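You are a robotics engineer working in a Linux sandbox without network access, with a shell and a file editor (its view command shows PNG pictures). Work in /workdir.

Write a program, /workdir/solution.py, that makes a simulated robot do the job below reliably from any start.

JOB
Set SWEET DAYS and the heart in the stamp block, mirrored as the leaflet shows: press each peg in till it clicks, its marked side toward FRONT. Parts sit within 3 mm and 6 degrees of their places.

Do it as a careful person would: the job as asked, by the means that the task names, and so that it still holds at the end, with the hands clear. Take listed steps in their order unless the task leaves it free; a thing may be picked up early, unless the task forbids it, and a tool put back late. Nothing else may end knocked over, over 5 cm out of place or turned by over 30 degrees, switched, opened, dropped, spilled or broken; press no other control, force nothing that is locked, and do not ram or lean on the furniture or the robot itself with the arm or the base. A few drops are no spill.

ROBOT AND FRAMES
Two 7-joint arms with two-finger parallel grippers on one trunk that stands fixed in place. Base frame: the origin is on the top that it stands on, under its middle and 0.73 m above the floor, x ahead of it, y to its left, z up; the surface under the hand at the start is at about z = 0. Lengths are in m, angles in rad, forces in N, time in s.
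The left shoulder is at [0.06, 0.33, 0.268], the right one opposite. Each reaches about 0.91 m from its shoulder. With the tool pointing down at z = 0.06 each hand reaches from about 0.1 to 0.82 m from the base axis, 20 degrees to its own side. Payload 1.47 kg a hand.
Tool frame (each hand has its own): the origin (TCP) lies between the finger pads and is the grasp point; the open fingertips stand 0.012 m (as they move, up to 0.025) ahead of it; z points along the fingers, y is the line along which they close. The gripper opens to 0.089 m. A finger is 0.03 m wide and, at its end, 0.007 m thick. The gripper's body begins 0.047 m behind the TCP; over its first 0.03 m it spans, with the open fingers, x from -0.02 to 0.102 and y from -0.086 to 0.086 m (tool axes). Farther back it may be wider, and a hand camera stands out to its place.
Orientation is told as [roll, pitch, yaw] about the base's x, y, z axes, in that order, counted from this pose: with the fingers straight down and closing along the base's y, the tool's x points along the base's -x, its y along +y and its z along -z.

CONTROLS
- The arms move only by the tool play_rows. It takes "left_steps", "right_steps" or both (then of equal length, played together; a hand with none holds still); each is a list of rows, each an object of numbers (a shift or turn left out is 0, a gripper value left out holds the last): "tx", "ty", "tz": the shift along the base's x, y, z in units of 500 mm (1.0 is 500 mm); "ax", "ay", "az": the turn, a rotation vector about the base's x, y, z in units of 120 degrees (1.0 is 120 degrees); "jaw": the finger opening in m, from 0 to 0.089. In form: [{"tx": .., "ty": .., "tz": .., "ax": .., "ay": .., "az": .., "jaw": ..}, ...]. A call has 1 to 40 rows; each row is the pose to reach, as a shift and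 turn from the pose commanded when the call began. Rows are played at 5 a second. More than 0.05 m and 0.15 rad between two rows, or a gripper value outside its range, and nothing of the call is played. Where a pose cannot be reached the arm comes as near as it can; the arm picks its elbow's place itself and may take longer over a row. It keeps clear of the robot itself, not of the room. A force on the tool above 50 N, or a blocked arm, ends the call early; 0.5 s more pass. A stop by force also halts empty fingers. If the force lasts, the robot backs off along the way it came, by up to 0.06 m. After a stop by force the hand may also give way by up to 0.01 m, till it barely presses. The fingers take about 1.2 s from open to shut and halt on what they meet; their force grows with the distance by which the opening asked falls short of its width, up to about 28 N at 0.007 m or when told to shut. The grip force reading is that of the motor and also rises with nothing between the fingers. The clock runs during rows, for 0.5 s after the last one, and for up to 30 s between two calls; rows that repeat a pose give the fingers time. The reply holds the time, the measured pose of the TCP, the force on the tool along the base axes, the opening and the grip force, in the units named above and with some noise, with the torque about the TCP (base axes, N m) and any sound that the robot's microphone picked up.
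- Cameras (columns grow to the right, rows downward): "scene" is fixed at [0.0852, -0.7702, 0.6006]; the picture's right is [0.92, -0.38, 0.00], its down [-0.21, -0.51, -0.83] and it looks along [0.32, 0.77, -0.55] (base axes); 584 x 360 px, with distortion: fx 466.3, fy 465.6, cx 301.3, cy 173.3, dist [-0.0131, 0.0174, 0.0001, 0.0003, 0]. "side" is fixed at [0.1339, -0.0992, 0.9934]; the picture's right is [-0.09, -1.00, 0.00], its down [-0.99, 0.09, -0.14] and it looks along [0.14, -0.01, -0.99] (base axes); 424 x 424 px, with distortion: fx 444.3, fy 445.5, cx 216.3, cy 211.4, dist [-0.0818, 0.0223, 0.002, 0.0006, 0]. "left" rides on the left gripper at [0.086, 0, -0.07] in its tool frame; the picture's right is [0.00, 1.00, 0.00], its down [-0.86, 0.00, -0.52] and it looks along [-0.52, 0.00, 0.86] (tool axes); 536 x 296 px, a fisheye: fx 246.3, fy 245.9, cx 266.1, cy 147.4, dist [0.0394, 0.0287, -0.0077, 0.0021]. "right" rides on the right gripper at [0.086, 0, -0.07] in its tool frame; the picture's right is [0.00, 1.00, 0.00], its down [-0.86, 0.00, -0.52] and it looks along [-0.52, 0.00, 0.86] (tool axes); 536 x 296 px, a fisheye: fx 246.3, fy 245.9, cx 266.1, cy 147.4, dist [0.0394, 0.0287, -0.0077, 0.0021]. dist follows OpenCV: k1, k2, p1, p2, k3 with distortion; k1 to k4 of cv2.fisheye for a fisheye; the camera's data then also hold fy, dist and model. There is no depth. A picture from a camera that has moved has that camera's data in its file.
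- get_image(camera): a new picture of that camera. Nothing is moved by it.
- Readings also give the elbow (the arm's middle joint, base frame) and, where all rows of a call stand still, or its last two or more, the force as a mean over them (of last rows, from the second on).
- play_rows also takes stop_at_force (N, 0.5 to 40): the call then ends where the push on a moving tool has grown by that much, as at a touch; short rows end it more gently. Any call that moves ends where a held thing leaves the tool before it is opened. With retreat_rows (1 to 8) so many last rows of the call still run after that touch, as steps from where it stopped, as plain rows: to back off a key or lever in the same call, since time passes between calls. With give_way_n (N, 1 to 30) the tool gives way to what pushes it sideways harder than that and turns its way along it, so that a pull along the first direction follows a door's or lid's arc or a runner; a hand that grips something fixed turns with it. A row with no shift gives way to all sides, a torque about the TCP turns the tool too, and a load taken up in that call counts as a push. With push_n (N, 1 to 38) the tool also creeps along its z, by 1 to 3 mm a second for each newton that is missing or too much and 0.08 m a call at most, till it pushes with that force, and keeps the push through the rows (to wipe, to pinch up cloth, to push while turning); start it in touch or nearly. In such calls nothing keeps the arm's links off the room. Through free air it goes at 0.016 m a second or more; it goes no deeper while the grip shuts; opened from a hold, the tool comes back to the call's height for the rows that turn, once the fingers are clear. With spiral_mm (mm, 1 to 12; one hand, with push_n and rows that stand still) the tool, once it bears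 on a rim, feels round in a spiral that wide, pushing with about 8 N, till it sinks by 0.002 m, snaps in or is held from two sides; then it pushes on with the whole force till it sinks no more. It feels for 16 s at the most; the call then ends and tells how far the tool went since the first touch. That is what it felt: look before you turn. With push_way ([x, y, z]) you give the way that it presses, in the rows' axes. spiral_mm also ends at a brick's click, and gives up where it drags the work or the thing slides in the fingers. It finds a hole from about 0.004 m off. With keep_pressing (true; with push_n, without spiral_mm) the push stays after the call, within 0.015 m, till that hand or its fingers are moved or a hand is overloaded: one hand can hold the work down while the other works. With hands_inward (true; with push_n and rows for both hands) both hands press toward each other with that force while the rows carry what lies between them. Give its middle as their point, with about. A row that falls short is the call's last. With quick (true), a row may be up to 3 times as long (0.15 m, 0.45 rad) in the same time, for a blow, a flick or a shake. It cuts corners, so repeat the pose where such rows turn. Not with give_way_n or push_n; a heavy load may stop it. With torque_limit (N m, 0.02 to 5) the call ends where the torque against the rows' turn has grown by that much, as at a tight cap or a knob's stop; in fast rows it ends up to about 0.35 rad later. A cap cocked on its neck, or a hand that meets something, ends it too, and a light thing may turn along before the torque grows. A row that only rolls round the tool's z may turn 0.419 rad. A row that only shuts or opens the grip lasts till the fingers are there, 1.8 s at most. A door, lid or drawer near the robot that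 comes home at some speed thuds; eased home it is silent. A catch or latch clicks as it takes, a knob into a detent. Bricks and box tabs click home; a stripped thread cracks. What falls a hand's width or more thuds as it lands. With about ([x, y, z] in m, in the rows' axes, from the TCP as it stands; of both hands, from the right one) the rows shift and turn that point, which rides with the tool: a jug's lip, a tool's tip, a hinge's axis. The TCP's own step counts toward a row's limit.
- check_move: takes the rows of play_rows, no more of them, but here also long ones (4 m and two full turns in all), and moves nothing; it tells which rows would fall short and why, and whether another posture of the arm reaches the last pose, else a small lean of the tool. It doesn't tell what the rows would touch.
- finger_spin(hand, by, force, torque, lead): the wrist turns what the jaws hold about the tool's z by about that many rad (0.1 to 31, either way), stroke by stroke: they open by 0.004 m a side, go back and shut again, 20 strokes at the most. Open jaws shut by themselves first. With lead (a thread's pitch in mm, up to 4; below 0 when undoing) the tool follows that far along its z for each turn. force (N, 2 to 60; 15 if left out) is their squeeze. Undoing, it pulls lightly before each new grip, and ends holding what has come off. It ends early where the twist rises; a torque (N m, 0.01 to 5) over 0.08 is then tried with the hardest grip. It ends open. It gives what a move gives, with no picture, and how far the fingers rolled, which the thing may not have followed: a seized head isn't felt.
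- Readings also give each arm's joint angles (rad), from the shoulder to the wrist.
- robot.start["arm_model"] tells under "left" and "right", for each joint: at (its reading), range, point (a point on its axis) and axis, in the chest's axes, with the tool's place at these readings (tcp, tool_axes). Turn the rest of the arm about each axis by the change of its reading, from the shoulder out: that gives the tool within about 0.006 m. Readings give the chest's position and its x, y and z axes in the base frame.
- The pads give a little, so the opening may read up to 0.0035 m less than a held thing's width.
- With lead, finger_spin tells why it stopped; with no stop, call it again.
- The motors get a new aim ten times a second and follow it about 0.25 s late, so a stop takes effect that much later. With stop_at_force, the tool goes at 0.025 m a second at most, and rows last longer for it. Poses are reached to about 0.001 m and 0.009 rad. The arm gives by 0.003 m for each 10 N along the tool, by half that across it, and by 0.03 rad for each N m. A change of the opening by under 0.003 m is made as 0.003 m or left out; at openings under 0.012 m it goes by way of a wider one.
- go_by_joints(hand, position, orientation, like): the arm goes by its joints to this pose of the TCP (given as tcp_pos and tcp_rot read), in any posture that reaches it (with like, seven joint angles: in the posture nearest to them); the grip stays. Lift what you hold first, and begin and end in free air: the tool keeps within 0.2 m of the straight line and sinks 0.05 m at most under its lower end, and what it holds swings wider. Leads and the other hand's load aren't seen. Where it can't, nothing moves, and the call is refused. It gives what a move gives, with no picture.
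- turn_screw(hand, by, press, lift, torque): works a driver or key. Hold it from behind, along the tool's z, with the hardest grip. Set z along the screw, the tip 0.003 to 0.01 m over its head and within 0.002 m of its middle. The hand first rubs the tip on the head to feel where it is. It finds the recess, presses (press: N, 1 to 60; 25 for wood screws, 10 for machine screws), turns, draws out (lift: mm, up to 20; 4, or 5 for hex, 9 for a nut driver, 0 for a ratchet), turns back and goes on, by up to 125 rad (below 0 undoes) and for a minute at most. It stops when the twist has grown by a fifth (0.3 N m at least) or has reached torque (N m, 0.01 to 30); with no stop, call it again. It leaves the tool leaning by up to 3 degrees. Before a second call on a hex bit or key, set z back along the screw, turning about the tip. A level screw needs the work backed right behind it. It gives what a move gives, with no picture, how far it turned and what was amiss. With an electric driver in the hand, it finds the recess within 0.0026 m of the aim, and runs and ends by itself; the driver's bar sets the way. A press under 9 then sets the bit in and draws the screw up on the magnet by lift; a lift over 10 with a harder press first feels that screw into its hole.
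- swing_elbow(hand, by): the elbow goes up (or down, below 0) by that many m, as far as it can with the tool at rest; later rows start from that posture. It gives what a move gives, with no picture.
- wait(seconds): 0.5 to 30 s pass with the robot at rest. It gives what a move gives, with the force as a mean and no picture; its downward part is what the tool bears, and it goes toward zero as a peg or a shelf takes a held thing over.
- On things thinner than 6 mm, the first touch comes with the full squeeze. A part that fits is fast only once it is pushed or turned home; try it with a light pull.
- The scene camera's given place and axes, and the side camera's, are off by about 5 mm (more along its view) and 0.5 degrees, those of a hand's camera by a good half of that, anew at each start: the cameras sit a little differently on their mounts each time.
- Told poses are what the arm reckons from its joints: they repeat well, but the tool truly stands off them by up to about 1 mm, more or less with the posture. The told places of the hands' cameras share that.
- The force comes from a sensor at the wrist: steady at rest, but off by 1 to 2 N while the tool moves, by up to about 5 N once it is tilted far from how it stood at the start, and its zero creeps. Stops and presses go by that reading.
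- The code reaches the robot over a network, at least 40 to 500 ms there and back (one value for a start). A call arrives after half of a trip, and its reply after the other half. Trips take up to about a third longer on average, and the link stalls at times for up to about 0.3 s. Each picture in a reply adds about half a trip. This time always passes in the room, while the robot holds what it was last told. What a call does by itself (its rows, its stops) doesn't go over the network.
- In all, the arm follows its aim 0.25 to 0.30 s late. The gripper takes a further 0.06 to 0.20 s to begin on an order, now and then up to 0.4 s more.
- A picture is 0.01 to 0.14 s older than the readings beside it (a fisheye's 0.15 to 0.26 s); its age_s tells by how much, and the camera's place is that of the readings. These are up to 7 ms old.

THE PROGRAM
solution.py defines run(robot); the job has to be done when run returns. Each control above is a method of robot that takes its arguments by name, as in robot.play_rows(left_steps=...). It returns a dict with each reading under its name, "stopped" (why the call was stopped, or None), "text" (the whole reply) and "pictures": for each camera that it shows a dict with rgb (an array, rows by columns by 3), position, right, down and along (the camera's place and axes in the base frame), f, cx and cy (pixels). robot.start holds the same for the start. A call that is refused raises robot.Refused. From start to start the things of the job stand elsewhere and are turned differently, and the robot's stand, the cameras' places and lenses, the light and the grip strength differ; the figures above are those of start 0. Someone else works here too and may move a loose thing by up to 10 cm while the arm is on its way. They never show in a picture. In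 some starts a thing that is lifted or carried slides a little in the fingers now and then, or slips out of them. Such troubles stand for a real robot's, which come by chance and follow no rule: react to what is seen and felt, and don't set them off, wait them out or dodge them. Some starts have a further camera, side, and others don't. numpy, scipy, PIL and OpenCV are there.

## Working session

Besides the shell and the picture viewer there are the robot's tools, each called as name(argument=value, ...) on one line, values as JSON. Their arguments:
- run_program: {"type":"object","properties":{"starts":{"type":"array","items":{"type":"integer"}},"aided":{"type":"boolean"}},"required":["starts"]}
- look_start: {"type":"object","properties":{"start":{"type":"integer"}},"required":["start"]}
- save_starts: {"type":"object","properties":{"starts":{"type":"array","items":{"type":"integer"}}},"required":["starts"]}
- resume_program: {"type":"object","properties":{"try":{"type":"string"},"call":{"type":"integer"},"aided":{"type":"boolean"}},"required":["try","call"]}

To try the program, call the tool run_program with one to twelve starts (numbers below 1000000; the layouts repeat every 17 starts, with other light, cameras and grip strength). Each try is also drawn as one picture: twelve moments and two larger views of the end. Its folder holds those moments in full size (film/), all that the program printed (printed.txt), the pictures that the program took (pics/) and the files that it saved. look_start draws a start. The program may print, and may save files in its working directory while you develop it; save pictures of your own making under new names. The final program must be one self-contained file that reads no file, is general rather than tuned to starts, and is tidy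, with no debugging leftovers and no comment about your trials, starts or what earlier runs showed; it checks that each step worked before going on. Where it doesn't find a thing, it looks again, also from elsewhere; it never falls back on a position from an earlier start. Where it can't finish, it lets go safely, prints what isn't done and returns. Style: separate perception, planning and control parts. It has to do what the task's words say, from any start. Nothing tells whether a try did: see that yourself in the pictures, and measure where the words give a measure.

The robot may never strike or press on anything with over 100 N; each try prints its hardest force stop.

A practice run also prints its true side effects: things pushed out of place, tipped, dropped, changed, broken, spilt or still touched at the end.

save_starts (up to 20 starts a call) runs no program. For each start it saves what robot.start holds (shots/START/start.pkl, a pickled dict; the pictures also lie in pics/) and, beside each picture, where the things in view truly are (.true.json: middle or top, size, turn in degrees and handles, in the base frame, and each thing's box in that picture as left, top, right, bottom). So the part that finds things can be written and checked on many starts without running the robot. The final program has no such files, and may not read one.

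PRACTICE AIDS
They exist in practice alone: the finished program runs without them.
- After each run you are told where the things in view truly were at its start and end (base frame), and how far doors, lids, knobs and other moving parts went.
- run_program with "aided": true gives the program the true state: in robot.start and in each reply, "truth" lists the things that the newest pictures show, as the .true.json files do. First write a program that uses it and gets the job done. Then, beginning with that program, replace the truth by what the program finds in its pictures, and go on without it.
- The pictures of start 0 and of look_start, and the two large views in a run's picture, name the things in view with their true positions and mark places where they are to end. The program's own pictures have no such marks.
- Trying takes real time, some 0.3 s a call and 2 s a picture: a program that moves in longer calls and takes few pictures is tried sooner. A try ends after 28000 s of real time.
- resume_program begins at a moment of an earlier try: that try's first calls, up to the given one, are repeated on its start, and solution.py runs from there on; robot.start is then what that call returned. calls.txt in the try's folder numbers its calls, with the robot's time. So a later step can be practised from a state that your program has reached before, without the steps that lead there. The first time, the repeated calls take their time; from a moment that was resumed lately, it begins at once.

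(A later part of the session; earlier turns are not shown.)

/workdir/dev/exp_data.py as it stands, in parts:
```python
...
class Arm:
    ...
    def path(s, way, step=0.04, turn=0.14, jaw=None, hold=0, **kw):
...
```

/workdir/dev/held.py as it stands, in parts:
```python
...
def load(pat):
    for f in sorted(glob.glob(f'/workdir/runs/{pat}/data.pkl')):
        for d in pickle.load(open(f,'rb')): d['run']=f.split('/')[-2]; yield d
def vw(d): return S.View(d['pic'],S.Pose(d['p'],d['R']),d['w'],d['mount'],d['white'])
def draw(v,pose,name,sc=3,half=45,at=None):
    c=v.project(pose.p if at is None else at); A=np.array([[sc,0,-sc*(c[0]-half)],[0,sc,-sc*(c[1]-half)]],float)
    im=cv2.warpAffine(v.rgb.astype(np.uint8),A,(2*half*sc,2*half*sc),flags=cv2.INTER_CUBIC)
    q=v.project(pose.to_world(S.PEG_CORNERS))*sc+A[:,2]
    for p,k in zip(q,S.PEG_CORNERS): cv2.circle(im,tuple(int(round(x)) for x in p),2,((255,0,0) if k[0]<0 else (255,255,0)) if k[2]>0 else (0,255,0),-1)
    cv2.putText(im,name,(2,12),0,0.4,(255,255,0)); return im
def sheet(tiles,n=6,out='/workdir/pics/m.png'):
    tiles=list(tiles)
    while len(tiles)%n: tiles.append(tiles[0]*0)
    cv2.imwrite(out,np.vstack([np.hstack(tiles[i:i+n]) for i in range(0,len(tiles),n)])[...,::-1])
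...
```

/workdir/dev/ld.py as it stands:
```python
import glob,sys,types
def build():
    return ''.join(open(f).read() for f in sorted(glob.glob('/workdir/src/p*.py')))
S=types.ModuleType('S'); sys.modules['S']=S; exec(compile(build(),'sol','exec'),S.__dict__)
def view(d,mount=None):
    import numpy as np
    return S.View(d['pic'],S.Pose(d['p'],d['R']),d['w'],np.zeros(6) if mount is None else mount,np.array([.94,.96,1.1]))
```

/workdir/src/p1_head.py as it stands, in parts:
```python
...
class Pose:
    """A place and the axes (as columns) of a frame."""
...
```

```bash
cd /workdir && cat runs/014_start63/log.txt | sed -e 's/ elb \[[^]]*\] q \[[^]]*\]//' -e 's/  */ /g' | cut -c1-200 | grep -nE "TAKE|MISHAP|DROPPED|INJECT|stray|held|inject" | head -120; cat dev/inject.py; cat dev/dbg.py
```

```text
7: 43 68.0 TAKE left S grasp [425.5 229.6 57. ] h0 t-0 tw15 release [384.6 -40.9 77. ] h-90 t0 tw-41
8: 51 82.2 held [385. -39.2 91. ] | true oran d[ 45. -100.8 -59. ] yaw -75.0 tilt 0
9: 51 82.2 INJECTED DROP S high []
10: 51 82.2 MISHAP dropped on purpose
11: 51 82.2 DROPPED 
12: 61 97.0 strays around [360.4 0. 47. ]
15: 72 111.8 TAKE left S grasp [425.9 146.9 48. ] h-22 t-0 tw5 release [421.9 179.2 48. ] h-63 t-0 tw-40
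19: 88 137.4 TAKE right S grasp [ 349.6 -157.2 48. ] h19 t0 tw-11 release [ 381.8 -261.5 48. ] h132 t0 tw120
23:103 164.0 TAKE right S grasp [ 393.6 -274.5 50.7] h-49 t-30 tw-59 release [ 406.8 -301. 48.9] h-99 t60 tw-104
27:126 207.7 TAKE right S grasp [ 404.6 -319.1 57. ] h83 t0 tw81 release [385.1 -40.5 77. ] h90 t0 tw49
28:132 218.6 held [385.1 -45.6 83.2] | true pink d[-0.1 -0.4 0.8] yaw -90.0 tilt 0
30:134 225.1 play_rows right [384.9 -39.9 76.5] F [-1. -0.8 1.6] w17.9 it sank and bears again, or is held from two snap [[-0.0002, 0.0004, -0.0068]] 
33:144 235.6 TAKE right W grasp [ 301.3 -134.2 57. ] h89 t0 tw50 release [384.7 -17.5 77. ] h90 t0 tw46
34:152 248.5 held [380.9 -26.9 90.2] | true teal d[ 6.1 5.9 -32.2] yaw -28.0 tilt 74
35:152 248.5 INJECTED DROP W high [('teal', [26.0, -22.0, 11.0], 74)]
36:152 248.5 MISHAP dropped on purpose
37:152 248.5 DROPPED 
39:167 272.4 strays around [360.4 0. 47. ] 0.53 [387.8 -21.8 58.2] tilt 71 | true teal d[-0.8 0.8 -0.2] yaw -28.0 tilt 74;
41:181 293.6 strays around [387.8 -21.8 58.2] 0.52 [388.2 -21. 57.2] tilt 68 | true teal d[-1.2 0. 0.8] yaw -28.0 tilt 74;
42:182 293.6 TAKE right W grasp [370.2 -16.1 91. ] h-15 t23 tw-61 release [ 341.6 -133.3 68.6] h-7 t23 tw-42
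43:186 304.8 MISHAP the fingers didn't close on the peg
45:202 330.6 strays around [360.4 0. 47. ] 0.45 [376.7 -10. 55.8] tilt 92 | true teal d[-0.7 0. 0.2] yaw -34.0 tilt 90;
47:216 351.6 strays around [376.7 -10. 55.8] 0.53 [377.1 -9.6 56.2] tilt 85 | true teal d[-1.1 -0.4 -0.2] yaw -34.0 tilt 90;
48:217 351.6 TAKE right W grasp [380.2 -1.2 78.7] h70 t0 tw24 release [ 362.9 -127. 51. ] h73 t0 tw39
52:232 374.9 TAKE right W grasp [ 366.4 -119. 50.7] h71 t-30 tw37 release [ 484. -158.6 48.9] h85 t60 tw63
56:247 403.1 TAKE right W grasp [ 487.3 -129.1 57. ] h85 t0 tw60 release [384.7 -17.5 77. ] h90 t0 tw46
57:253 413.1 held [384.4 -23. 83.3] | true teal d[-0.4 -1. -0.3] yaw -90.0 tilt 1
59:255 427.9 play_rows right [385.4 -16.5 76.8] F [-1.3 -1. 1.8] w17.9 it sank and bears again, or is held from two snap [[0.0004, 0.0012, -0.0073]] 
62:265 438.6 TAKE right E grasp [ 431.2 -234.2 57. ] h-91 t-0 tw-105 release [385.1 4.5 77. ] h90 t0 tw44
63:275 459.1 held [384.6 -0.8 91.1] | true yell d[ 3.4 1.8 -38.1] yaw -89.0 tilt 52
64:275 459.1 INJECTED DROP E low [('yell', [27.0, 1.0, 6.0], 52)]
65:275 459.1 MISHAP dropped on purpose
66:275 459.1 DROPPED 
68:290 482.9 strays around [360.4 0. 47. ] 0.44 [387.4 1.2 51.7] tilt 54 | true yell d[ 0.6 -0.2 1.3] yaw -89.0 tilt 52; 0.27 [319.8 155.9 28. ] tilt 91 | true yell d[-0.8 1.1 -1. ] yaw 129.0 tilt 90;
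69:300 501.6 strays around [387.4 1.2 51.7] 0.42 [387.5 0.8 53.7] tilt 47 | true yell d[ 0.5 0.2 -0.7] yaw -89.0 tilt 52;
70:301 501.6 TAKE left E grasp [387.5 0.8 79.2] h1 t0 tw46 release [464.1 116.4 60. ] h12 t0 tw40
72:303 507.8 MISHAP the fingers met something on their way down
73:314 525.3 strays around [360.4 0. 47. ] 0.43 [387.2 1.2 52.2] tilt 56 | true yell d[ 0.8 -0.2 0.8] yaw -90.0 tilt 53; 0.22 [320.9 154. 28.8] tilt 86 | true yell d[-1.9 3. -1.8] yaw 129.0 tilt 90; 0.18
74:324 544.1 strays around [387.2 1.2 52.2] 0.41 [387.4 1.1 52.5] tilt 54 | true yell d[ 0.6 -0.1 0.5] yaw -90.0 tilt 53;
75:325 544.1 TAKE left E grasp [387.4 1.1 78. ] h-91 t0 tw-46 release [464.1 116.4 59.1] h-68 t-0 tw-40
76:328 554.6 MISHAP the fingers didn't close on the peg
77:330 557.2 MISHAP the left hand didn't arrive: out of reach
78:339 570.7 strays around [360.4 0. 47. ] 0.43 [386.5 0.1 51.7] tilt 56 | true yell d[ 0.5 -0.1 1.3] yaw -90.0 tilt 54; 0.22 [319.8 154.5 28.8] tilt 90 | true yell d[-0.8 2.5 -1.8] yaw 129.0 tilt 90; 0.
79:349 589.5 strays around [386.5 0.1 51.7] 0.41 [386.9 0.8 53.2] tilt 48 | true yell d[ 0.1 -0.8 -0.2] yaw -90.0 tilt 54;
81:355 597.7 TAKE right E grasp [386.9 0.8 78.7] h-2 t-0 tw-47 release [ 360.4 -136.5 60.2] h-47 t-0 tw-80
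83:357 603.2 MISHAP the fingers met something on their way down
90:404 674.3 TAKE right E grasp [320.2 157.1 48. ] h37 t0 tw-25 release [275.6 137.8 48. ] h-15 t-0 tw-80
94:420 701.5 TAKE left E grasp [277.3 154. 50.7] h78 t-30 tw117 release [413.2 241.6 48.9] h70 t60 tw84
95:425 715.4 play_rows left [374. 215.6 115.4] F [-0.3 0.1 -0.5] w0.0 the held thing left the tool; the commanded 
96:425 715.4 MISHAP the left hand didn't arrive: stopped in row 12 (left hand): the held thing left the tool; the commanded pose is now the measured one
97:425 715.4 DROPPED 
98:436 734.9 strays around [360.3 0.6 47. ] 0.42 [386.6 0.3 52.2] tilt 56 | true yell d[-0.6 -0.3 0.8] yaw -90.0 tilt 56; 0.20 [ 431.2 -140.6 31.3] tilt 7 | true oran d[-1.2 0.6 0.7] yaw -75.0 tilt 0;
99:446 753.5 strays around [386.6 0.3 52.2] 0.42 [386.1 0.6 53. ] tilt 52 | true yell d[-0.1 -0.6 0. ] yaw -90.0 tilt 56; 0.19 [ 430.6 -140.2 30.8] tilt 6 | true oran d[-0.6 0.2 1.2] yaw -75.0 tilt 0;
100:447 753.5 TAKE left E grasp [386.1 0.6 78.5] h-1 t-0 tw45 release [316.9 137.4 59.3] h3 t0 tw40
102:449 759.4 MISHAP the fingers met something on their way down
103:460 776.8 strays around [360.3 0.6 47. ] 0.41 [385.8 0.1 52.1] tilt 56 | true yell d[ 0.2 -0.1 -0.1] yaw -90.0 tilt 56; 0.19 [ 430.8 -140.2 32. ] tilt 8 | true oran d[-0.8 0.2 0. ] yaw -75.0 tilt 0;
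104:470 795.1 strays around [385.8 0.1 52.1] 0.39 [386.2 0.9 51.7] tilt 56 | true yell d[-0.2 -0.9 0.3] yaw -90.0 tilt 56; 0.18 [ 430.8 -139.8 30.8] tilt 4 | true oran d[-0.8 -0.2 1.2] yaw -75.0 tilt 0;
105:471 795.1 TAKE left E grasp [386.2 0.9 77.2] h-93 t0 tw-47 release [316.9 137.4 58.9] h-77 t-0 tw-40
106:474 805.4 MISHAP the fingers didn't close on the peg
107:485 820.9 strays around [360.3 0.6 47. ] 0.42 [386.1 0.2 53.5] tilt 48 | true yell d[-0.1 -0.2 -1.5] yaw -90.0 tilt 56; 0.20 [ 431.3 -140.1 31.3] tilt 6 | true oran d[-1.3 0.1 0.7] yaw -75.0 tilt 0;
108:495 839.6 strays around [386.1 0.2 53.5] 0.39 [386. 0.7 51.6] tilt 55 | true yell d[-0. -0.7 0.4] yaw -90.0 tilt 56; 0.18 [ 430.8 -140.2 30.5] tilt 5 | true oran d[-0.8 0.2 1.5] yaw -75.0 tilt 0;
110:501 847.9 TAKE right E grasp [386. 0.7 77.1] h86 t0 tw41 release [ 360.2 -135. 59.1] h73 t0 tw40
111:504 856.0 MISHAP the fingers didn't close on the peg
112:506 858.8 MISHAP the right hand didn't arrive: out of reach
118:549 924.2 TAKE left E grasp [342.7 234.3 48. ] h-14 t-0 tw5 release [400.6 242.9 48. ] h-14 t-0 tw0
123:569 952.8 TAKE left E grasp [395.6 226.9 50.7] h-105 t-30 tw-88 release [413.3 241.7 48.9] h70 t60 tw84
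127:586 987.8 TAKE left E grasp [426.7 263. 57. ] h-19 t-0 tw-9 release [383.6 5.9 77. ] h90 t0 tw135
128:589 994.5 INJECTED OFFSET
129:592 999.9 held [382.8 0.7 83.7] | true yell d[ 0.2 -1.7 0.3] yaw -91.0 tilt 0
132:593 1001.4 MISHAP something is in the way of its socket
137:610 1024.9 TAKE left E grasp [427.8 263.4 57. ] h-20 t-0 tw-9 release [383.8 6.3 77. ] h90 t0 tw135
138:616 1037.1 held [383.7 1.4 84.2] | true yell d[-0.7 -1.4 -0.2] yaw -90.0 tilt 0
141:617 1038.8 MISHAP something is in the way of its socket
146:634 1062.5 TAKE left E grasp [422.8 265.5 57. ] h-20 t-0 tw-9 release [400.8 243.2 57. ] h-14 t-0 tw0
150:649 1083.3 TAKE left E grasp [404.9 242.3 57. ] h-14 t-0 tw0 release [383.6 6.2 77. ] h90 t0 tw135
151:655 1095.0 held [383.3 1.5 83.7] | true yell d[-0.3 -0.5 -2.7] yaw -90.0 tilt 0
154:656 1096.5 MISHAP something is in the way of its socket
159:673 1119.5 TAKE left E grasp [405. 243.1 57. ] h-14 t-0 tw0 release [383.5 6.2 77. ] h90 t0 tw135
160:679 1131.1 held [383.8 0.8 83.5] | true yell d[-0.8 -0.8 -0.5] yaw -91.0 tilt 0
163:680 1132.7 MISHAP something is in the way of its socket
170:723 1199.2 TAKE left E grasp [399.3 245. 57. ] h-15 t-0 tw-1 release [358.4 263.6 57. ] h-13 t-0 tw0
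174:738 1220.3 TAKE left E grasp [363.4 263. 57. ] h-12 t-0 tw0 release [383.7 5.6 77. ] h90 t0 tw135
175:744 1231.9 held [384. 0.8 83.5] | true yell d[-0. -1.8 -0.5] yaw -90.0 tilt 1
178:745 1233.4 MISHAP something is in the way of its socket
183:762 1256.4 TAKE left E grasp [362.6 263.9 57. ] h-12 t-0 tw-0 release [383.6 6.1 77. ] h90 t0 tw135
184:765 1263.0 INJECTED WEAK PRESS
185:768 1268.2 held [383.4 0.4 83.6] | true yell d[-0.4 -1.4 -0.6] yaw -90.0 tilt 0
188:769 1269.7 MISHAP something is in the way of its socket
193:786 1293.0 TAKE left E grasp [357.2 265.4 57. ] h-13 t-0 tw-1 release [379.5 243.1 57. ] h-15 t-0 tw0
197:801 1313.7 TAKE left E grasp [384.4 242.4 57. ] h-15 t-0 tw0 release [383.4 6.1 77. ] h90 t0 tw135
198:807 1325.4 held [383.3 1.1 84.1] | true yell d[-0.3 -0.1 -0.1] yaw -90.0 tilt 1
201:808 1327.1 MISHAP something is in the way of its socket
206:825 1350.3 TAKE left E grasp [384.9 243.1 57. ] h-15 t-0 tw-0 release [383.4 6. 77. ] h90 t0 tw135
207:831 1361.9 held [383.3 1.4 84.1] | true yell d[-0.3 -0.4 -0.1] yaw -90.0 tilt 1
210:832 1363.5 MISHAP something is in the way of its socket
217:875 1430.2 TAKE left E grasp [379.9 244.1 57. ] h-16 t-0 tw-1 release [420.9 263.9 57. ] h-10 t-0 tw0
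221:890 1451.8 TAKE left E grasp [425.2 262.2 57. ] h-8 t-0 tw3 release [383.7 5.8 77. ] h90 t0 tw135
222:896 1463.9 held [384. 0.9 83.6] | true yell d[ 0. -0.9 0.4] yaw -90.0 tilt 1
225:897 1465.5 MISHAP something is in the way of its socket


# ---- DEV: injected troubles ----
_RNG=None
def _rng(h):
    global _RNG
    if _RNG is None: _RNG=np.random.default_rng(int(h.mount[0]*1e9)%100000)
    return _RNG
_set=Job.set_peg; _press=Hand.push; _N=dict(drops=0,weak=0,off=0)
def set_peg(self,hand,plan):
    r=_rng(hand); u=r.random()
    if u<0.6 and _N['drops']<6 and _N.get('last')!=self.done:
        _N['drops']+=1; _N['last']=self.done
        goal=plan.release.at_height(TRAVEL_Z); back=(plan.grasp.p-goal.p)*[1,1,0]; back*=r.uniform(0,0.07)/np.linalg.norm(back)
        low=r.random()<0.5
        hand.travel(plan.release.shifted(UP*r.uniform(12,38)*MM) if low else goal.shifted(back)); hand.set_jaw(30*MM); hand.rise(); hand.set_jaw(0); hand.look()
        _log('INJECTED DROP',self.letter,'low' if low else 'high',[(t['name'][:4],(hand.block.to_local(t['centre'])*1000).round().tolist(),t['tilt']) for t in _ST['truth'] or [] if 'peg' in t['name'] and abs(t['centre'][2]-0.0515)>0.0011 and (abs(t['centre'][2]-0.0295)>0.003 or inside(FENCE,hand.block.to_local(t['centre']),0.02))])
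        raise Mishap('dropped on purpose')
    if u>0.88 and not _N['weak']:
        _N['weak']=1; _log('INJECTED WEAK PRESS')
        def weak(h,force):
            Hand.push=_press; h.play([h.pose]*6,push_n=6); return False,0.003
        Hand.push=weak
    elif u>0.78 and not _N['off']:
        _N['off']=1; _log('INJECTED OFFSET')
        def off(h,force):
            Hand.push=_press; h.move([h.pose.shifted(np.array([-0.009*np.sign(SOCKETS[self.done][0]),0,0]))]); return _press(h,force)
        Hand.push=off
    _set(self,hand,plan)
Job.set_peg=set_peg


# ---- DEV LOGGING (not in the final program) ----
import pickle as _pk, time as _tm, traceback as _tb
np.set_printoptions(precision=1, suppress=True, linewidth=220)
_LOG=open('log.txt','w'); _DATA=[]; _ST=dict(t=0,truth=None,n=0,job=None,calls=0)
def _log(*a): print('%3d %5.1f'%(_ST['calls'],_ST['t']),*a,file=_LOG,flush=True)
def _ps(p): return '%s h%.0f t%.0f'%(p.p*1000,np.degrees(wrap(heading_of(p))),np.degrees(tilt_of(p)))
def _near(p):
    T=[t for t in (_ST['truth'] or []) if 'peg' in t['name']]
    if not T: return ''
    t=min(T,key=lambda t:np.linalg.norm(np.array(t['centre'])-p)); return '| true %s d%s yaw %s tilt %s'%(t['name'][:4],(np.array(t['centre'])-p)*1000,t['yaw'],t['tilt'])
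_note=Hand.note
def note(self,r):
    _note(self,r); _ST['t']=r.get('t',0); self.r=r
    return r
Hand.note=note
class _Robot:
    def __init__(s,robot): s.robot=robot; s.start=robot.start; s.Refused=robot.Refused
    def __getattr__(s,name):
        def call(**kw):
            _ST['calls']+=1
            try: r=getattr(s.robot,name)(**kw)
            except s.Refused as e: _log('REFUSED',name,e); raise
            if name=='check_move':
                if not r['text'].startswith('every row'): _log('check:',r['text'][:150])
                return r
            if name=='get_image': _ST['pic']=r; _ST['truth']=r.get('truth'); return r
            if name=='wait': return r
            side=kw.get('hand') or kw.get('camera') or ('left' if 'left_steps' in kw else 'right')
            _ST['t']=r['t']
            if r.get('stopped') or r.get('heard') or 'push_n' in kw or 'out of reach' in r['text'] or r[side+'_elbow'][2]<0.42:
                _log('  ',name,side,np.array(r[side+'_tcp_pos'])*1000,'F',np.array(r[side+'_wrist_force']),'w%.1f'%(r[side+'_width']*1000),'elb',np.array(r[side+'_elbow'])*100,'q',np.array(r[side+'_joint angles']),(r.get('stopped') or '').split('): ')[-1][:44],r.get('heard') or '',[v for k,v in r.items() if 'first touch' in k] or '','OUT OF REACH' if 'out of reach' in r['text'] else '')
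            return r
        return call
def _wrap(owner,name,before=None,after=None):
    f=getattr(owner,name) if not isinstance(owner,dict) else owner[name]
    def g(*a,**k):
        if before: before(*a,**k)
        r=f(*a,**k)
        if after: after(r,*a,**k)
        return r
    if isinstance(owner,dict): owner[name]=g
    else: setattr(owner,name,g)
def _looked(v,h):
    import inspect
    _DATA.append(dict(tag=inspect.stack()[2].function,call=_ST['calls'],side=h.side,pic=_ST['pic']['pictures'][h.side],truth=_ST['truth'],p=h.pose.p,R=h.pose.axes,w=h.opening,mount=h.mount,white=h.white,block=None if h.block is None else (h.block.p,h.block.axes),done=_ST['job'].done,grip=_ST.get('grip')))
    if h.opening<0.029 and _ST.get('grip') is not None:
        g=h.pose@Pose(*_ST['grip']); _log('held',g.p*1000,_near(g.p))
_wrap(Hand,'look',after=_looked)
def _take(h,plan):
    _ST['grip']=(plan.grip.p,plan.grip.axes); _log('TAKE',h.side,plan.peg.letter,'grasp',_ps(plan.grasp),'tw%.0f'%np.degrees(twist(h.shoulder,plan.grasp)),'release',_ps(plan.release),'tw%.0f'%np.degrees(twist(h.shoulder,plan.release)))
_wrap(Hand,'grip',before=_take)
_wrap(Job,'inspect',after=lambda p,j,h,g:_log('inspect',h.side,g.letter,'->',*( (p.letter,'stands' if p.stands else 'lies' if p.lies else 'head',p.pose.p*1000,'yaw %.0f'%np.degrees(wrap(bearing(p.pose.axes[:,0])-np.pi/2) if p.stands else bearing(p.pose.axes[:,2])),_near(p.pose.p)) if p else (None,))))
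_wrap(Job,'survey',after=lambda r,j,h,*l:_log('survey',h.side,len(j.loose),[p.letter for p in j.loose]))
_wrap(globals(),'fit_block',after=lambda r,*a:_log('block',r[0].p*1000,'%.2f'%np.degrees(bearing(r[0].axes[:,0])),'agree %.2f'%r[2],*( (r[1][:3]*1000,) if a[4] else ())))
_wrap(Job,'__init__',after=lambda r,j,robot:_ST.update(job=j))
_wrap(Job,'strays_around',after=lambda r,j,p:_log('strays around',p*1000,*['%.2f %s tilt %.0f %s;'%(s,q.p*1000,np.degrees(np.arccos(q.axes[2,2])),_near(q.p)) for s,q in r]))
_wrap(Mishap,'__init__',before=lambda s,m:_log('MISHAP' if isinstance(m,str) else 'DROPPED',m if isinstance(m,str) else ''))
_run=run
def run(robot):
    t0=_tm.process_time()
    try: _run(_Robot(robot))
    except Exception: _log(_tb.format_exc()); print(_tb.format_exc()[-600:])
    _log('end cpu %.0f'%(_tm.process_time()-t0)); _pk.dump(_DATA,open('data.pkl','wb'))
```

```bash
cd /workdir && cat runs/014_start63/log.txt | sed -e 's/ elb \[[^]]*\] q \[[^]]*\]//' -e 's/  */ /g' | cut -c1-220 | sed -n '68,118p'; cat dev/held.py; ls runs/014_start63 runs/014_start63/pics | head -30
```

```text
290 482.9 strays around [360.4 0. 47. ] 0.44 [387.4 1.2 51.7] tilt 54 | true yell d[ 0.6 -0.2 1.3] yaw -89.0 tilt 52; 0.27 [319.8 155.9 28. ] tilt 91 | true yell d[-0.8 1.1 -1. ] yaw 129.0 tilt 90;
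300 501.6 strays around [387.4 1.2 51.7] 0.42 [387.5 0.8 53.7] tilt 47 | true yell d[ 0.5 0.2 -0.7] yaw -89.0 tilt 52;
301 501.6 TAKE left E grasp [387.5 0.8 79.2] h1 t0 tw46 release [464.1 116.4 60. ] h12 t0 tw40
303 507.8 play_rows left [387.5 1. 89.6] F [-0.3 0.6 0.9] w32.8 the force on the tool changed by as much as 
303 507.8 MISHAP the fingers met something on their way down
314 525.3 strays around [360.4 0. 47. ] 0.43 [387.2 1.2 52.2] tilt 56 | true yell d[ 0.8 -0.2 0.8] yaw -90.0 tilt 53; 0.22 [320.9 154. 28.8] tilt 86 | true yell d[-1.9 3. -1.8] yaw 129.0 tilt 90; 0.18 [ 431.3 -140.1 31.5
324 544.1 strays around [387.2 1.2 52.2] 0.41 [387.4 1.1 52.5] tilt 54 | true yell d[ 0.6 -0.1 0.5] yaw -90.0 tilt 53;
325 544.1 TAKE left E grasp [387.4 1.1 78. ] h-91 t0 tw-46 release [464.1 116.4 59.1] h-68 t-0 tw-40
328 554.6 MISHAP the fingers didn't close on the peg
330 557.2 MISHAP the left hand didn't arrive: out of reach
339 570.7 strays around [360.4 0. 47. ] 0.43 [386.5 0.1 51.7] tilt 56 | true yell d[ 0.5 -0.1 1.3] yaw -90.0 tilt 54; 0.22 [319.8 154.5 28.8] tilt 90 | true yell d[-0.8 2.5 -1.8] yaw 129.0 tilt 90; 0.18 [ 431.5 -140.7 30
349 589.5 strays around [386.5 0.1 51.7] 0.41 [386.9 0.8 53.2] tilt 48 | true yell d[ 0.1 -0.8 -0.2] yaw -90.0 tilt 54;
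354 597.7 survey right 7 ['heart', 'T', 'A', 'E', 'S', 'Y', 'D']
355 597.7 TAKE right E grasp [386.9 0.8 78.7] h-2 t-0 tw-47 release [ 360.4 -136.5 60.2] h-47 t-0 tw-80
357 603.2 play_rows right [387.1 0.9 92.2] F [-0.7 -0.2 0.7] w34.7 the force on the tool changed by as much as 
357 603.2 MISHAP the fingers met something on their way down
373 629.4 block [360.3 0.6 47. ] 0.18 agree 0.77 [ 2.4 -0.2 0.2]
387 652.2 block [360.9 1. 47. ] 0.12 agree 0.80 [-0.4 -0.1 -3.3]
392 659.1 survey left 7 ['E', 'E', 'S', 'Y', 'D', 'heart', 'T']
395 662.6 inspect left E -> E lies [319.5 156.8 27. ] yaw 130 | true yell d[-0.5 0.2 -0. ] yaw 129.0 tilt 90
400 669.1 survey right 7 ['heart', 'T', 'A', 'E', 'D', 'S', 'Y']
403 674.3 inspect right E -> E lies [320.2 157.1 27. ] yaw 127 | true yell d[-1.2 -0.1 -0. ] yaw 129.0 tilt 90
404 674.3 TAKE right E grasp [320.2 157.1 48. ] h37 t0 tw-25 release [275.6 137.8 48. ] h-15 t-0 tw-80
409 687.5 play_rows right [274.5 137.1 48.3] F [-0.3 -0.4 1. ] w27.2 the force on the tool changed by as much as 
416 697.0 survey left 7 ['E', 'E', 'S', 'Y', 'D', 'heart', 'T']
419 701.5 inspect left E -> E lies [273.9 137. 27. ] yaw 78 | true yell d[ 0.1 -0. -0. ] yaw 77.0 tilt 90
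420 701.5 TAKE left E grasp [277.3 154. 50.7] h78 t-30 tw117 release [413.2 241.6 48.9] h70 t60 tw84
425 715.4 play_rows left [374. 215.6 115.4] F [-0.3 0.1 -0.5] w0.0 the held thing left the tool; the commanded 
425 715.4 MISHAP the left hand didn't arrive: stopped in row 12 (left hand): the held thing left the tool; the commanded pose is now the measured one
425 715.4 DROPPED 
436 734.9 strays around [360.3 0.6 47. ] 0.42 [386.6 0.3 52.2] tilt 56 | true yell d[-0.6 -0.3 0.8] yaw -90.0 tilt 56; 0.20 [ 431.2 -140.6 31.3] tilt 7 | true oran d[-1.2 0.6 0.7] yaw -75.0 tilt 0;
446 753.5 strays around [386.6 0.3 52.2] 0.42 [386.1 0.6 53. ] tilt 52 | true yell d[-0.1 -0.6 0. ] yaw -90.0 tilt 56; 0.19 [ 430.6 -140.2 30.8] tilt 6 | true oran d[-0.6 0.2 1.2] yaw -75.0 tilt 0;
447 753.5 TAKE left E grasp [386.1 0.6 78.5] h-1 t-0 tw45 release [316.9 137.4 59.3] h3 t0 tw40
449 759.4 play_rows left [386.5 0.4 92.7] F [-0.2 0.6 0.5] w31.9 the force on the tool changed by as much as 
449 759.4 MISHAP the fingers met something on their way down
460 776.8 strays around [360.3 0.6 47. ] 0.41 [385.8 0.1 52.1] tilt 56 | true yell d[ 0.2 -0.1 -0.1] yaw -90.0 tilt 56; 0.19 [ 430.8 -140.2 32. ] tilt 8 | true oran d[-0.8 0.2 0. ] yaw -75.0 tilt 0;
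470 795.1 strays around [385.8 0.1 52.1] 0.39 [386.2 0.9 51.7] tilt 56 | true yell d[-0.2 -0.9 0.3] yaw -90.0 tilt 56; 0.18 [ 430.8 -139.8 30.8] tilt 4 | true oran d[-0.8 -0.2 1.2] yaw -75.0 tilt 0;
471 795.1 TAKE left E grasp [386.2 0.9 77.2] h-93 t0 tw-47 release [316.9 137.4 58.9] h-77 t-0 tw-40
474 805.4 MISHAP the fingers didn't close on the peg
485 820.9 strays around [360.3 0.6 47. ] 0.42 [386.1 0.2 53.5] tilt 48 | true yell d[-0.1 -0.2 -1.5] yaw -90.0 tilt 56; 0.20 [ 431.3 -140.1 31.3] tilt 6 | true oran d[-1.3 0.1 0.7] yaw -75.0 tilt 0;
495 839.6 strays around [386.1 0.2 53.5] 0.39 [386. 0.7 51.6] tilt 55 | true yell d[-0. -0.7 0.4] yaw -90.0 tilt 56; 0.18 [ 430.8 -140.2 30.5] tilt 5 | true oran d[-0.8 0.2 1.5] yaw -75.0 tilt 0;
500 847.9 survey right 6 ['heart', 'T', 'A', 'S', 'D', 'Y']
501 847.9 TAKE right E grasp [386. 0.7 77.1] h86 t0 tw41 release [ 360.2 -135. 59.1] h73 t0 tw40
504 856.0 MISHAP the fingers didn't close on the peg
506 858.8 MISHAP the right hand didn't arrive: out of reach
520 881.9 block [359.6 0.9 47. ] 0.01 agree 0.81 [ 2.4 -0.5 0.4]
534 903.8 block [360.1 1.2 47. ] 0.18 agree 0.79 [-0.5 0.1 -3.4]
538 909.7 survey right 6 ['heart', 'T', 'A', 'S', 'D', 'Y']
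542 914.7 survey left 7 ['E', 'E', 'S', 'Y', 'D', 'heart', 'T']
548 924.2 inspect left E -> E lies [342.7 234.3 27. ] yaw -104 | true yell d[-0.7 -0.3 -0. ] yaw -14.0 tilt 90
549 924.2 TAKE left E grasp [342.7 234.3 48. ] h-14 t-0 tw5 release [400.6 242.9 48. ] h-14 t-0 tw0
import sys,pickle,glob; sys.path.insert(0,'/workdir/dev')
from ld import *; import numpy as np, cv2
def load(pat):
    for f in sorted(glob.glob(f'/workdir/runs/{pat}/data.pkl')):
        for d in pickle.load(open(f,'rb')): d['run']=f.split('/')[-2]; yield d
def vw(d): return S.View(d['pic'],S.Pose(d['p'],d['R']),d['w'],d['mount'],d['white'])
def draw(v,pose,name,sc=3,half=45,at=None):
    c=v.project(pose.p if at is None else at); A=np.array([[sc,0,-sc*(c[0]-half)],[0,sc,-sc*(c[1]-half)]],float)
    im=cv2.warpAffine(v.rgb.astype(np.uint8),A,(2*half*sc,2*half*sc),flags=cv2.INTER_CUBIC)
    q=v.project(pose.to_world(S.PEG_CORNERS))*sc+A[:,2]
    for p,k in zip(q,S.PEG_CORNERS): cv2.circle(im,tuple(int(round(x)) for x in p),2,((255,0,0) if k[0]<0 else (255,255,0)) if k[2]>0 else (0,255,0),-1)
    cv2.putText(im,name,(2,12),0,0.4,(255,255,0)); return im
def sheet(tiles,n=6,out='/workdir/pics/m.png'):
    tiles=list(tiles)
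    while len(tiles)%n: tiles.append(tiles[0]*0)
    cv2.imwrite(out,np.vstack([np.hstack(tiles[i:i+n]) for i in range(0,len(tiles),n)])[...,::-1])
if __name__=='__main__':
    T=[]
    for d in load(sys.argv[1]):
        if d['w']<0.029 and d['grip'] is not None:
            v=vw(d); T.append(draw(v,v.tool@S.Pose(*d['grip']),'%d %s'%(d['call'],d['tag'])))
    sheet(T[:12])
runs/014_start63:
calls.txt
data.pkl
film
film.png
log.txt
pics
printed.txt
solution.py

runs/014_start63/pics:
000_left.json
000_left.png
000_right.json
000_right.png
000_scene.json
000_scene.png
000_side.json
000_side.png
006_left.json
006_left.png
010_left.json
010_left.png
014_left.json
014_left.png
018_left.json
018_left.png
022_left.json
022_left.png
028_right.json
```

```bash
cd /workdir && cat src/p4_read.py src/p4b_stray.py
```

```text
# --------------------------------------------------------------------------
# Perception: which peg it is, and how it is turned
# --------------------------------------------------------------------------

KINDS = list(HUES)
PEG_SYMMETRIES = [turn("xz", [flip * np.pi, k * np.pi / 2]) for flip in range(2) for k in range(4)]
INK_STEP = 0.5 * MM


@dataclass(eq=False)
class Peg:
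    """A loose peg. fit tells, for each letter, how far it falls short of the best one."""
    pose: Pose
    fit: dict
    is_sure: bool

    @property
    def letter(self):
        return max(self.fit, key=self.fit.get)

    @property
    def stands(self):
        return self.pose.axes[2, 2] > 0.5

    @property
    def lies(self):
        return abs(self.pose.axes[2, 2]) < 0.5


@lru_cache(maxsize=None)
def ink(letter, is_mark):
    """The readable letter as a picture of a 16 mm square, ten pixels to the millimetre."""
    scale = 0.8 if is_mark else 1.0
    image = np.zeros((160, 160), np.float32)

    def pixels(points):
        return (80 + 10 * scale * np.array(points) * [1, -1]).round().astype(np.int32)

    if letter == "heart" and is_mark:
        return cv2.circle(image, (80, 80), 33, 1, -1)
    if letter == "heart":
        return cv2.fillPoly(image, [pixels(STROKES[letter])], 1)
    cv2.polylines(image, [pixels(line) for line in STROKES[letter]], False, 1, round(26 * scale))
    top, foot = pixels([(0, 6.7), (0, -6.7)])[:, 1]
    image[:top] = image[foot:] = 0
    return image


def facing(view, pose, normal):
    """The cosine between a face's normal, in the peg's frame, and the way to the camera."""
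    eye = pose.to_local(view.camera.p) - normal * PEG_HALF
    return max(eye @ normal / np.linalg.norm(eye), 0.0)


def ink_light(view):
    """The picture in two channels: one that shows dark ink, and one that shows white ink."""
    return np.log(np.stack([view.rgb.mean(axis=2), view.rgb.min(axis=2)], axis=2) + 10)


def ink_match(view, pose, light, middle, right, up, is_mark):
    """How well the square of a face about middle matches each letter, from -1 to 1."""
    offsets = np.arange(-16, 17) * INK_STEP
    patch = view.patch(pose.to_world(middle + offsets[:, None] * right - offsets[:, None, None] * up), light)
    centre, *ends = view.project(pose.to_world(middle + np.array([0 * up, right, up]) * INK_STEP))
    spread = np.minimum(0.9 / np.linalg.norm(ends - centre, axis=1), 8)
    matches = []
    for letter in KINDS:
        pattern = cv2.resize(ink(letter, is_mark), (32, 32), interpolation=cv2.INTER_AREA)
        pattern = cv2.GaussianBlur(pattern, (0, 0), sigmaX=spread[0], sigmaY=spread[1])[2:-2, 2:-2]
        is_light = is_mark and letter != "E"
        channel = np.ascontiguousarray(patch[..., int(is_light)])
        matches.append(cv2.matchTemplate(channel, pattern if is_light else -pattern, cv2.TM_CCOEFF_NORMED).max())
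    return np.array(matches)


def side_patches(view, pose, heights, image):
    """For each long face in view: how squarely it is seen, and its values at some heights."""
    across = np.linspace(-6, 6, 7) * MM
    for normal in FACE_NORMALS[[0, 1, 3, 4]]:
        points = normal * PEG_HALF + across[:, None] * np.cross(UP, normal) + heights[:, None, None] * UP
        if facing(view, pose, normal) > 0.15:
            yield facing(view, pose, normal), view.patch(pose.to_world(points), image)


def colour_match(view, pose):
    """How well the hue of the long faces suits each letter: 0 at best, -1 at worst."""
    chroma = sum(weight * view.chroma(np.median(patch, axis=(0, 1)))
                 for weight, patch in side_patches(view, pose, np.linspace(-9, 9, 10) * MM, view.rgb))
    doubt = np.radians(8) + 0.04 / (abs(chroma) + 1e-6)
    off = wrap(np.angle(chroma) - np.radians(list(HUES.values()))) / doubt
    return -off ** 2 / (off ** 2 + 6)


def read_peg(view, shape):
    """Tell the letter of a fitted shape, and which of its faces are the letter and the mark."""
    x, y, z = np.eye(3)
    light = ink_light(view)
    top = plane_grid(np.array([-7, 7, -7, 7]) * MM, MM, PEG_HALF[2])
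    poses = [Pose(shape.p, shape.axes @ symmetry) for symmetry in PEG_SYMMETRIES]
    scores = np.zeros((len(poses), len(KINDS)))
    for row, pose in zip(scores, poses):
        weight = np.clip(3 * (facing(view, pose, z) - 0.15), 0, 1)
        if weight > 0:
            contrast = view.patch(pose.to_world(top), light)[..., 0].std()
            match = ink_match(view, pose, light, z * PEG_HALF, y, x, False)
            row += weight * (2 * (match - 0.55) + 3 * np.clip(contrast - 0.2, -0.12, 0.12))
        weight = np.clip(5 * (facing(view, pose, -x) - 0.15), 0, 1)
        if weight > 0:
            match = ink_match(view, pose, light, -x * PEG_HALF + 3.3 * MM * z, -y, z, True)
            row += weight * np.maximum(2 * (match - 0.5), -0.05)
        for weight, patch in side_patches(view, pose, np.array([12.2, -12.2]) * MM, light[..., 1].copy()):
            row += 0.3 * weight * np.tanh(3 * (np.median(patch[0]) - np.median(patch[1])))
    scores += 0.8 * colour_match(view, shape)

    way, kind = np.unravel_index(scores.argmax(), scores.shape)
    scores -= scores.max()
    peg = Peg(poses[way], dict(zip(KINDS, scores.max(axis=0))), False)
    rivals = np.ones(scores.shape, bool)
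    if peg.stands:
        rivals[way, kind] = False
    else:
        rivals[[pose.axes[:, 2] @ peg.pose.axes[:, 2] > 0 for pose in poses]] = False
    peg.is_sure = scores[rivals].max() < (-0.25 if peg.stands else -0.4)
    return peg


def is_turned_wrongly(view, pose, letter):
    """Whether the letter of an upright peg in the fingers plainly reads another way than its pose says."""
    x, y, z = np.eye(3)
    light = ink_light(view)
    matches = [max(ink_match(view, Pose(pose.p + slide * UP, pose.axes @ symmetry), light, z * PEG_HALF, y, x, False)
                   [KINDS.index(letter)] for slide in np.arange(-6, 3, 2) * MM)
               for symmetry in PEG_SYMMETRIES[:4]]
    return max(matches) > max(matches[0] + 0.15, 0.7)


def update_pegs(remembered, view, block, filled):
    """The loose pegs in a picture, and those remembered at places that it doesn't show."""
    mat_view = MatView(view, block, filled)
    seen = [read_peg(view, shape) for shape in find_shapes(mat_view, block)]
    unseen = [old for old in remembered if not mat_view.shows_well(old.pose)
              and all(np.linalg.norm(old.pose.p - new.pose.p) > 17 * MM for new in seen)]
    return seen, unseen


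# --------------------------------------------------------------------------
# Perception: a dropped peg, wherever and however it has come to rest
# --------------------------------------------------------------------------

class ColourView:
    """A view in which the colour of one peg stands out; the letter's face hasn't that colour."""
    face_weights = np.array([1, 1, -0.3, 1, 1, 1])

    def __init__(self, view, letter, lookalikes):
        self.view = view
        covered = view.hidden.copy()
        for pose in lookalikes:
            covered |= view.outline(pose.to_world(1.15 * PEG_CORNERS))
        self.known = (~covered).astype(np.float32)
        smooth = blur(view.rgb, 0.7)
        self.tone = np.log(smooth + 8)
        chroma = view.chroma(smooth) * np.exp(-1j * np.radians(HUES[letter])) / STRENGTHS[letter]
        likeness = np.tanh(5 * (np.minimum(chroma.real, 1.2) - 0.55 - 3 * chroma.imag ** 2)).astype(np.float32)
        self.stands_out = cv2.morphologyEx(likeness, cv2.MORPH_CLOSE, np.ones((5, 5))) * self.known

    def contrast(self, pose):
        """How much more of the colour there is on a peg at this pose than just around it; 1 at most."""
        body, wide, wider = (self.view.outline(pose.to_world(size * PEG_CORNERS)) for size in (0.9, 1.2, 1.6))
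        if facing(self.view, pose, UP) > 0:
            body &= ~self.view.outline(pose.to_world(1.1 * PEG_CORNERS[ON_FACE[:, 2]]))
        on, around = (self.stands_out[mask].sum() / (self.known[mask].sum() + 30) for mask in (body, wider & ~wide))
        return (on - around) / 2


def find_spots(colour_views, place, reach):
    """Points near a place at which all views show a peg-sized patch of the colour, the best first."""
    step = 3 * MM
    square = np.repeat(place[:2], 2) + (reach + 30 * MM) * np.array([-1, 1, -1, 1])
    grid = np.array([plane_grid(square, step, z) for z in np.arange(12, 80, 8) * MM])
    votes = np.zeros(grid.shape[:3])
    for cues, (layer, points) in product(colour_views, enumerate(grid)):
        pixels = cues.view.project(points)
        likeness = np.maximum(sample(cues.stands_out, pixels, outside=0), 0)
        patch = blur(likeness, 5 * MM / step) - blur(likeness, 18 * MM / step)
        votes[layer] += np.minimum(patch, 0.45) + 0.1 * patch - 0.15 * sample(cues.known, pixels, outside=0)
    votes[np.linalg.norm((grid - place)[..., :2], axis=3) > reach] = 0
    spots = []
    while votes.max() > 0.1 and len(spots) < 4:
        spots.append(grid[np.unravel_index(votes.argmax(), votes.shape)])
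        votes[np.linalg.norm((grid - spots[-1])[..., :2], axis=3) < 30 * MM] = 0
    return spots


def fit_stray(colour_views, spot):
    """The best pose in space for a peg near a spot, by a random search that narrows.

    Gives (score, pose). The spot may be too low, as the coloured sides of a standing peg line up under it."""
    random = np.random.default_rng(0)
    middles, axes = spot + np.array([[0], [10], [20]]) * MM * UP, np.array([np.eye(3)] * 3)
    for count, shift, spin, gap, keep in ((6000, 3, 3, 2.5, 60), (2500, 2, 0.25, 2, 30), (1500, 1.3, 0.15, 1.6, 12),
                                          (800, 0.8, 0.08, 1.3, 4), (500, 0.4, 0.04, 1.1, 1)):
        parents = np.arange(count) % len(middles)
        middles = middles[parents] + shift * MM * random.normal(size=(count, 3))
        axes = Rotation.from_rotvec(spin * random.normal(size=(count, 3))).as_matrix() @ axes[parents]
        scores = np.mean([shape_score(cues, middles, axes, gap) for cues in colour_views], axis=0)
        best = np.argsort(-scores)[:keep]
        middles, axes = middles[best], axes[best]
    pose = Pose(middles[0], axes[0])
    return scores.max() * np.median([cues.contrast(pose) for cues in colour_views]), pose


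def find_strays(views, place, letter, lookalikes, block):
    """Where a peg of the letter's colour might be around a place, as a list of (score, pose)."""
    colour_views = [ColourView(view, letter, lookalikes) for view in views]
    fits = [fit_stray(colour_views, spot) for spot in find_spots(colour_views, place, 0.15)]
    return [(score, pose) for score, pose in fits
            if score > 0.18 and pose.p[2] > ground_height(block, pose.p) + 2 * MM]
```

```bash
cd /workdir && cat > dev/show63.py <<'E'
import sys; sys.path.insert(0,'/workdir/dev')
from held import *
T=[]
for d in load('014_start63'):
    if 290<=d['call']<=300 or 484<=d['call']<=495 or d['call'] in (592,616):
        v=vw(d); p=np.array([0.387,0.001,0.053])
        T.append(draw(v,S.Pose(p+10,np.eye(3)),'%d'%d['call'],sc=3,half=50,at=p))
sheet(T[:12],4)
E
python dev/show63.py
```

```text
(no output)
```

View /workdir/pics/m.png

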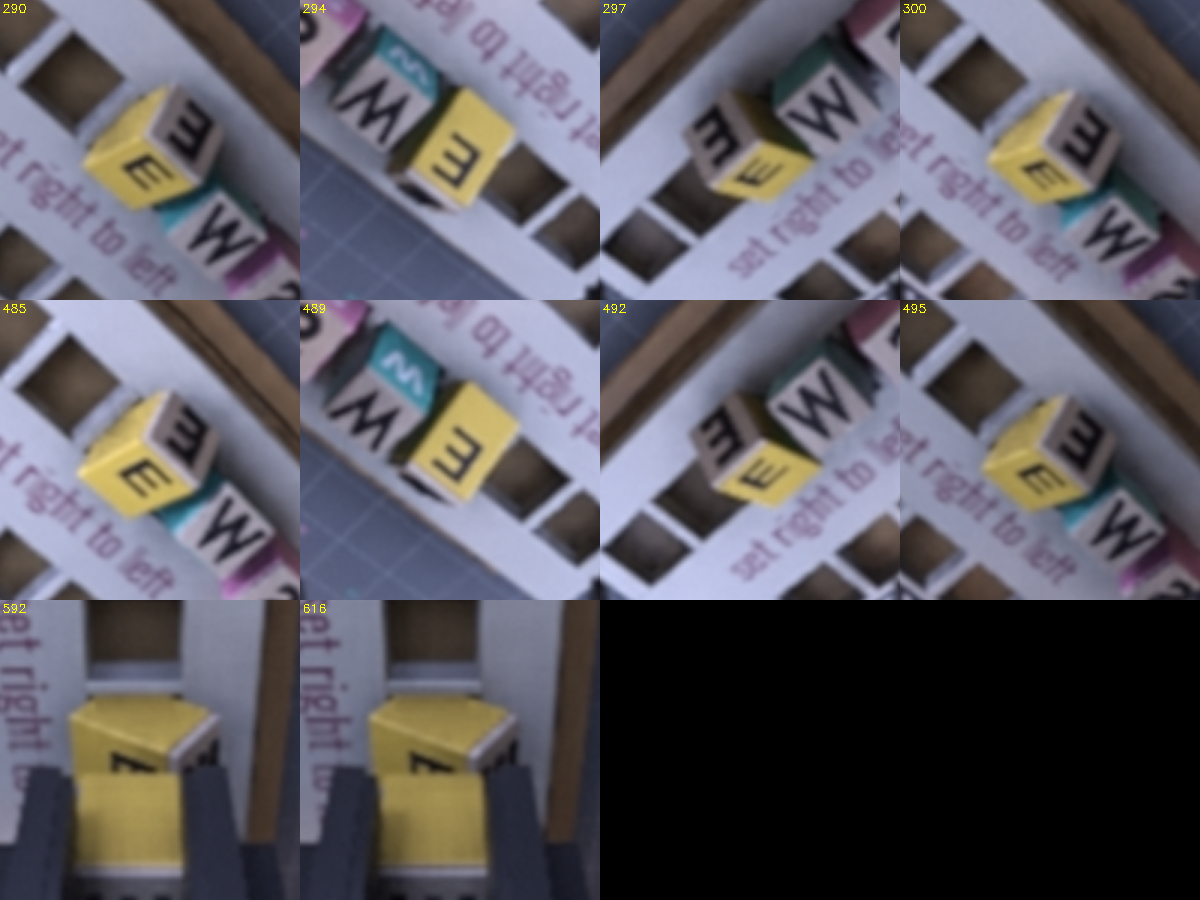

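```bash
cd /workdir && sed -n '325,333p' runs/014_start63/calls.txt | cut -c1-400; sed -n '501,508p' runs/014_start63/calls.txt | cut -c1-400; cat runs/014_start51/log.txt | sed -e 's/ elb \[[^]]*\] q \[[^]]*\]//' -e 's/  */ /g' | cut -c1-220 | grep -B6 -A6 "didn't close"
```

```text
325 546.1 s check_move
326 550.8 s play_rows
327 553.1 s play_rows
328 554.6 s play_rows
329 556.3 s play_rows
330 557.2 s play_rows
331 559.8 s play_rows
332 561.0 s wait
333 561.1 s get_image
501 849.1 s check_move
502 852.4 s play_rows
503 854.5 s play_rows
504 856.0 s play_rows
505 858.0 s play_rows
506 858.8 s play_rows
507 860.1 s play_rows
508 862.9 s go_by_joints
537 854.8 INJECTED DROP heart high [('red ', [-16.0, 12.0, 31.0], 6)]
537 854.8 MISHAP dropped on purpose
537 854.8 DROPPED 
547 871.4 strays around [309.3 -98.9 47. ] 0.46 [307.1 -87.2 64.6] tilt 61 | true red d[ 1.9 0.2 -0.6] yaw -89.0 tilt 64;
557 888.8 strays around [307.1 -87.2 64.6] 0.37 [305.4 -86.5 67.1] tilt 69 | true red d[ 3.6 -0.5 -3.1] yaw -89.0 tilt 64;
558 888.8 TAKE right heart grasp [305.4 -86.5 96.6] h3 t0 tw-42 release [286.8 38.4 61.6] h18 t0 tw-40
561 898.4 MISHAP the fingers didn't close on the peg
572 913.5 strays around [309.3 -98.9 47. ] 0.41 [306.5 -85.7 58.1] tilt 90 | true red d[ 1.5 -0.3 -2.1] yaw -90.0 tilt 90;
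582 930.9 strays around [306.5 -85.7 58.1] 0.46 [306.4 -85.2 56.9] tilt 90 | true red d[ 1.6 -0.8 -0.9] yaw -90.0 tilt 90;
583 930.9 TAKE right heart grasp [305.6 -85.2 86.7] h-0 t23 tw-45 release [307. 59.2 57.4] h18 t23 tw-40
589 948.0 play_rows right [307. 59.3 57.4] F [0.6 0.2 1.2] w18.0 the force on the tool changed by as much as 
596 957.2 survey left 1 ['heart']
599 960.4 inspect left heart -> heart lies [309.2 59.9 27. ] yaw 15 | true red d[ 0.8 0.1 -0. ] yaw -73.0 tilt 90
```

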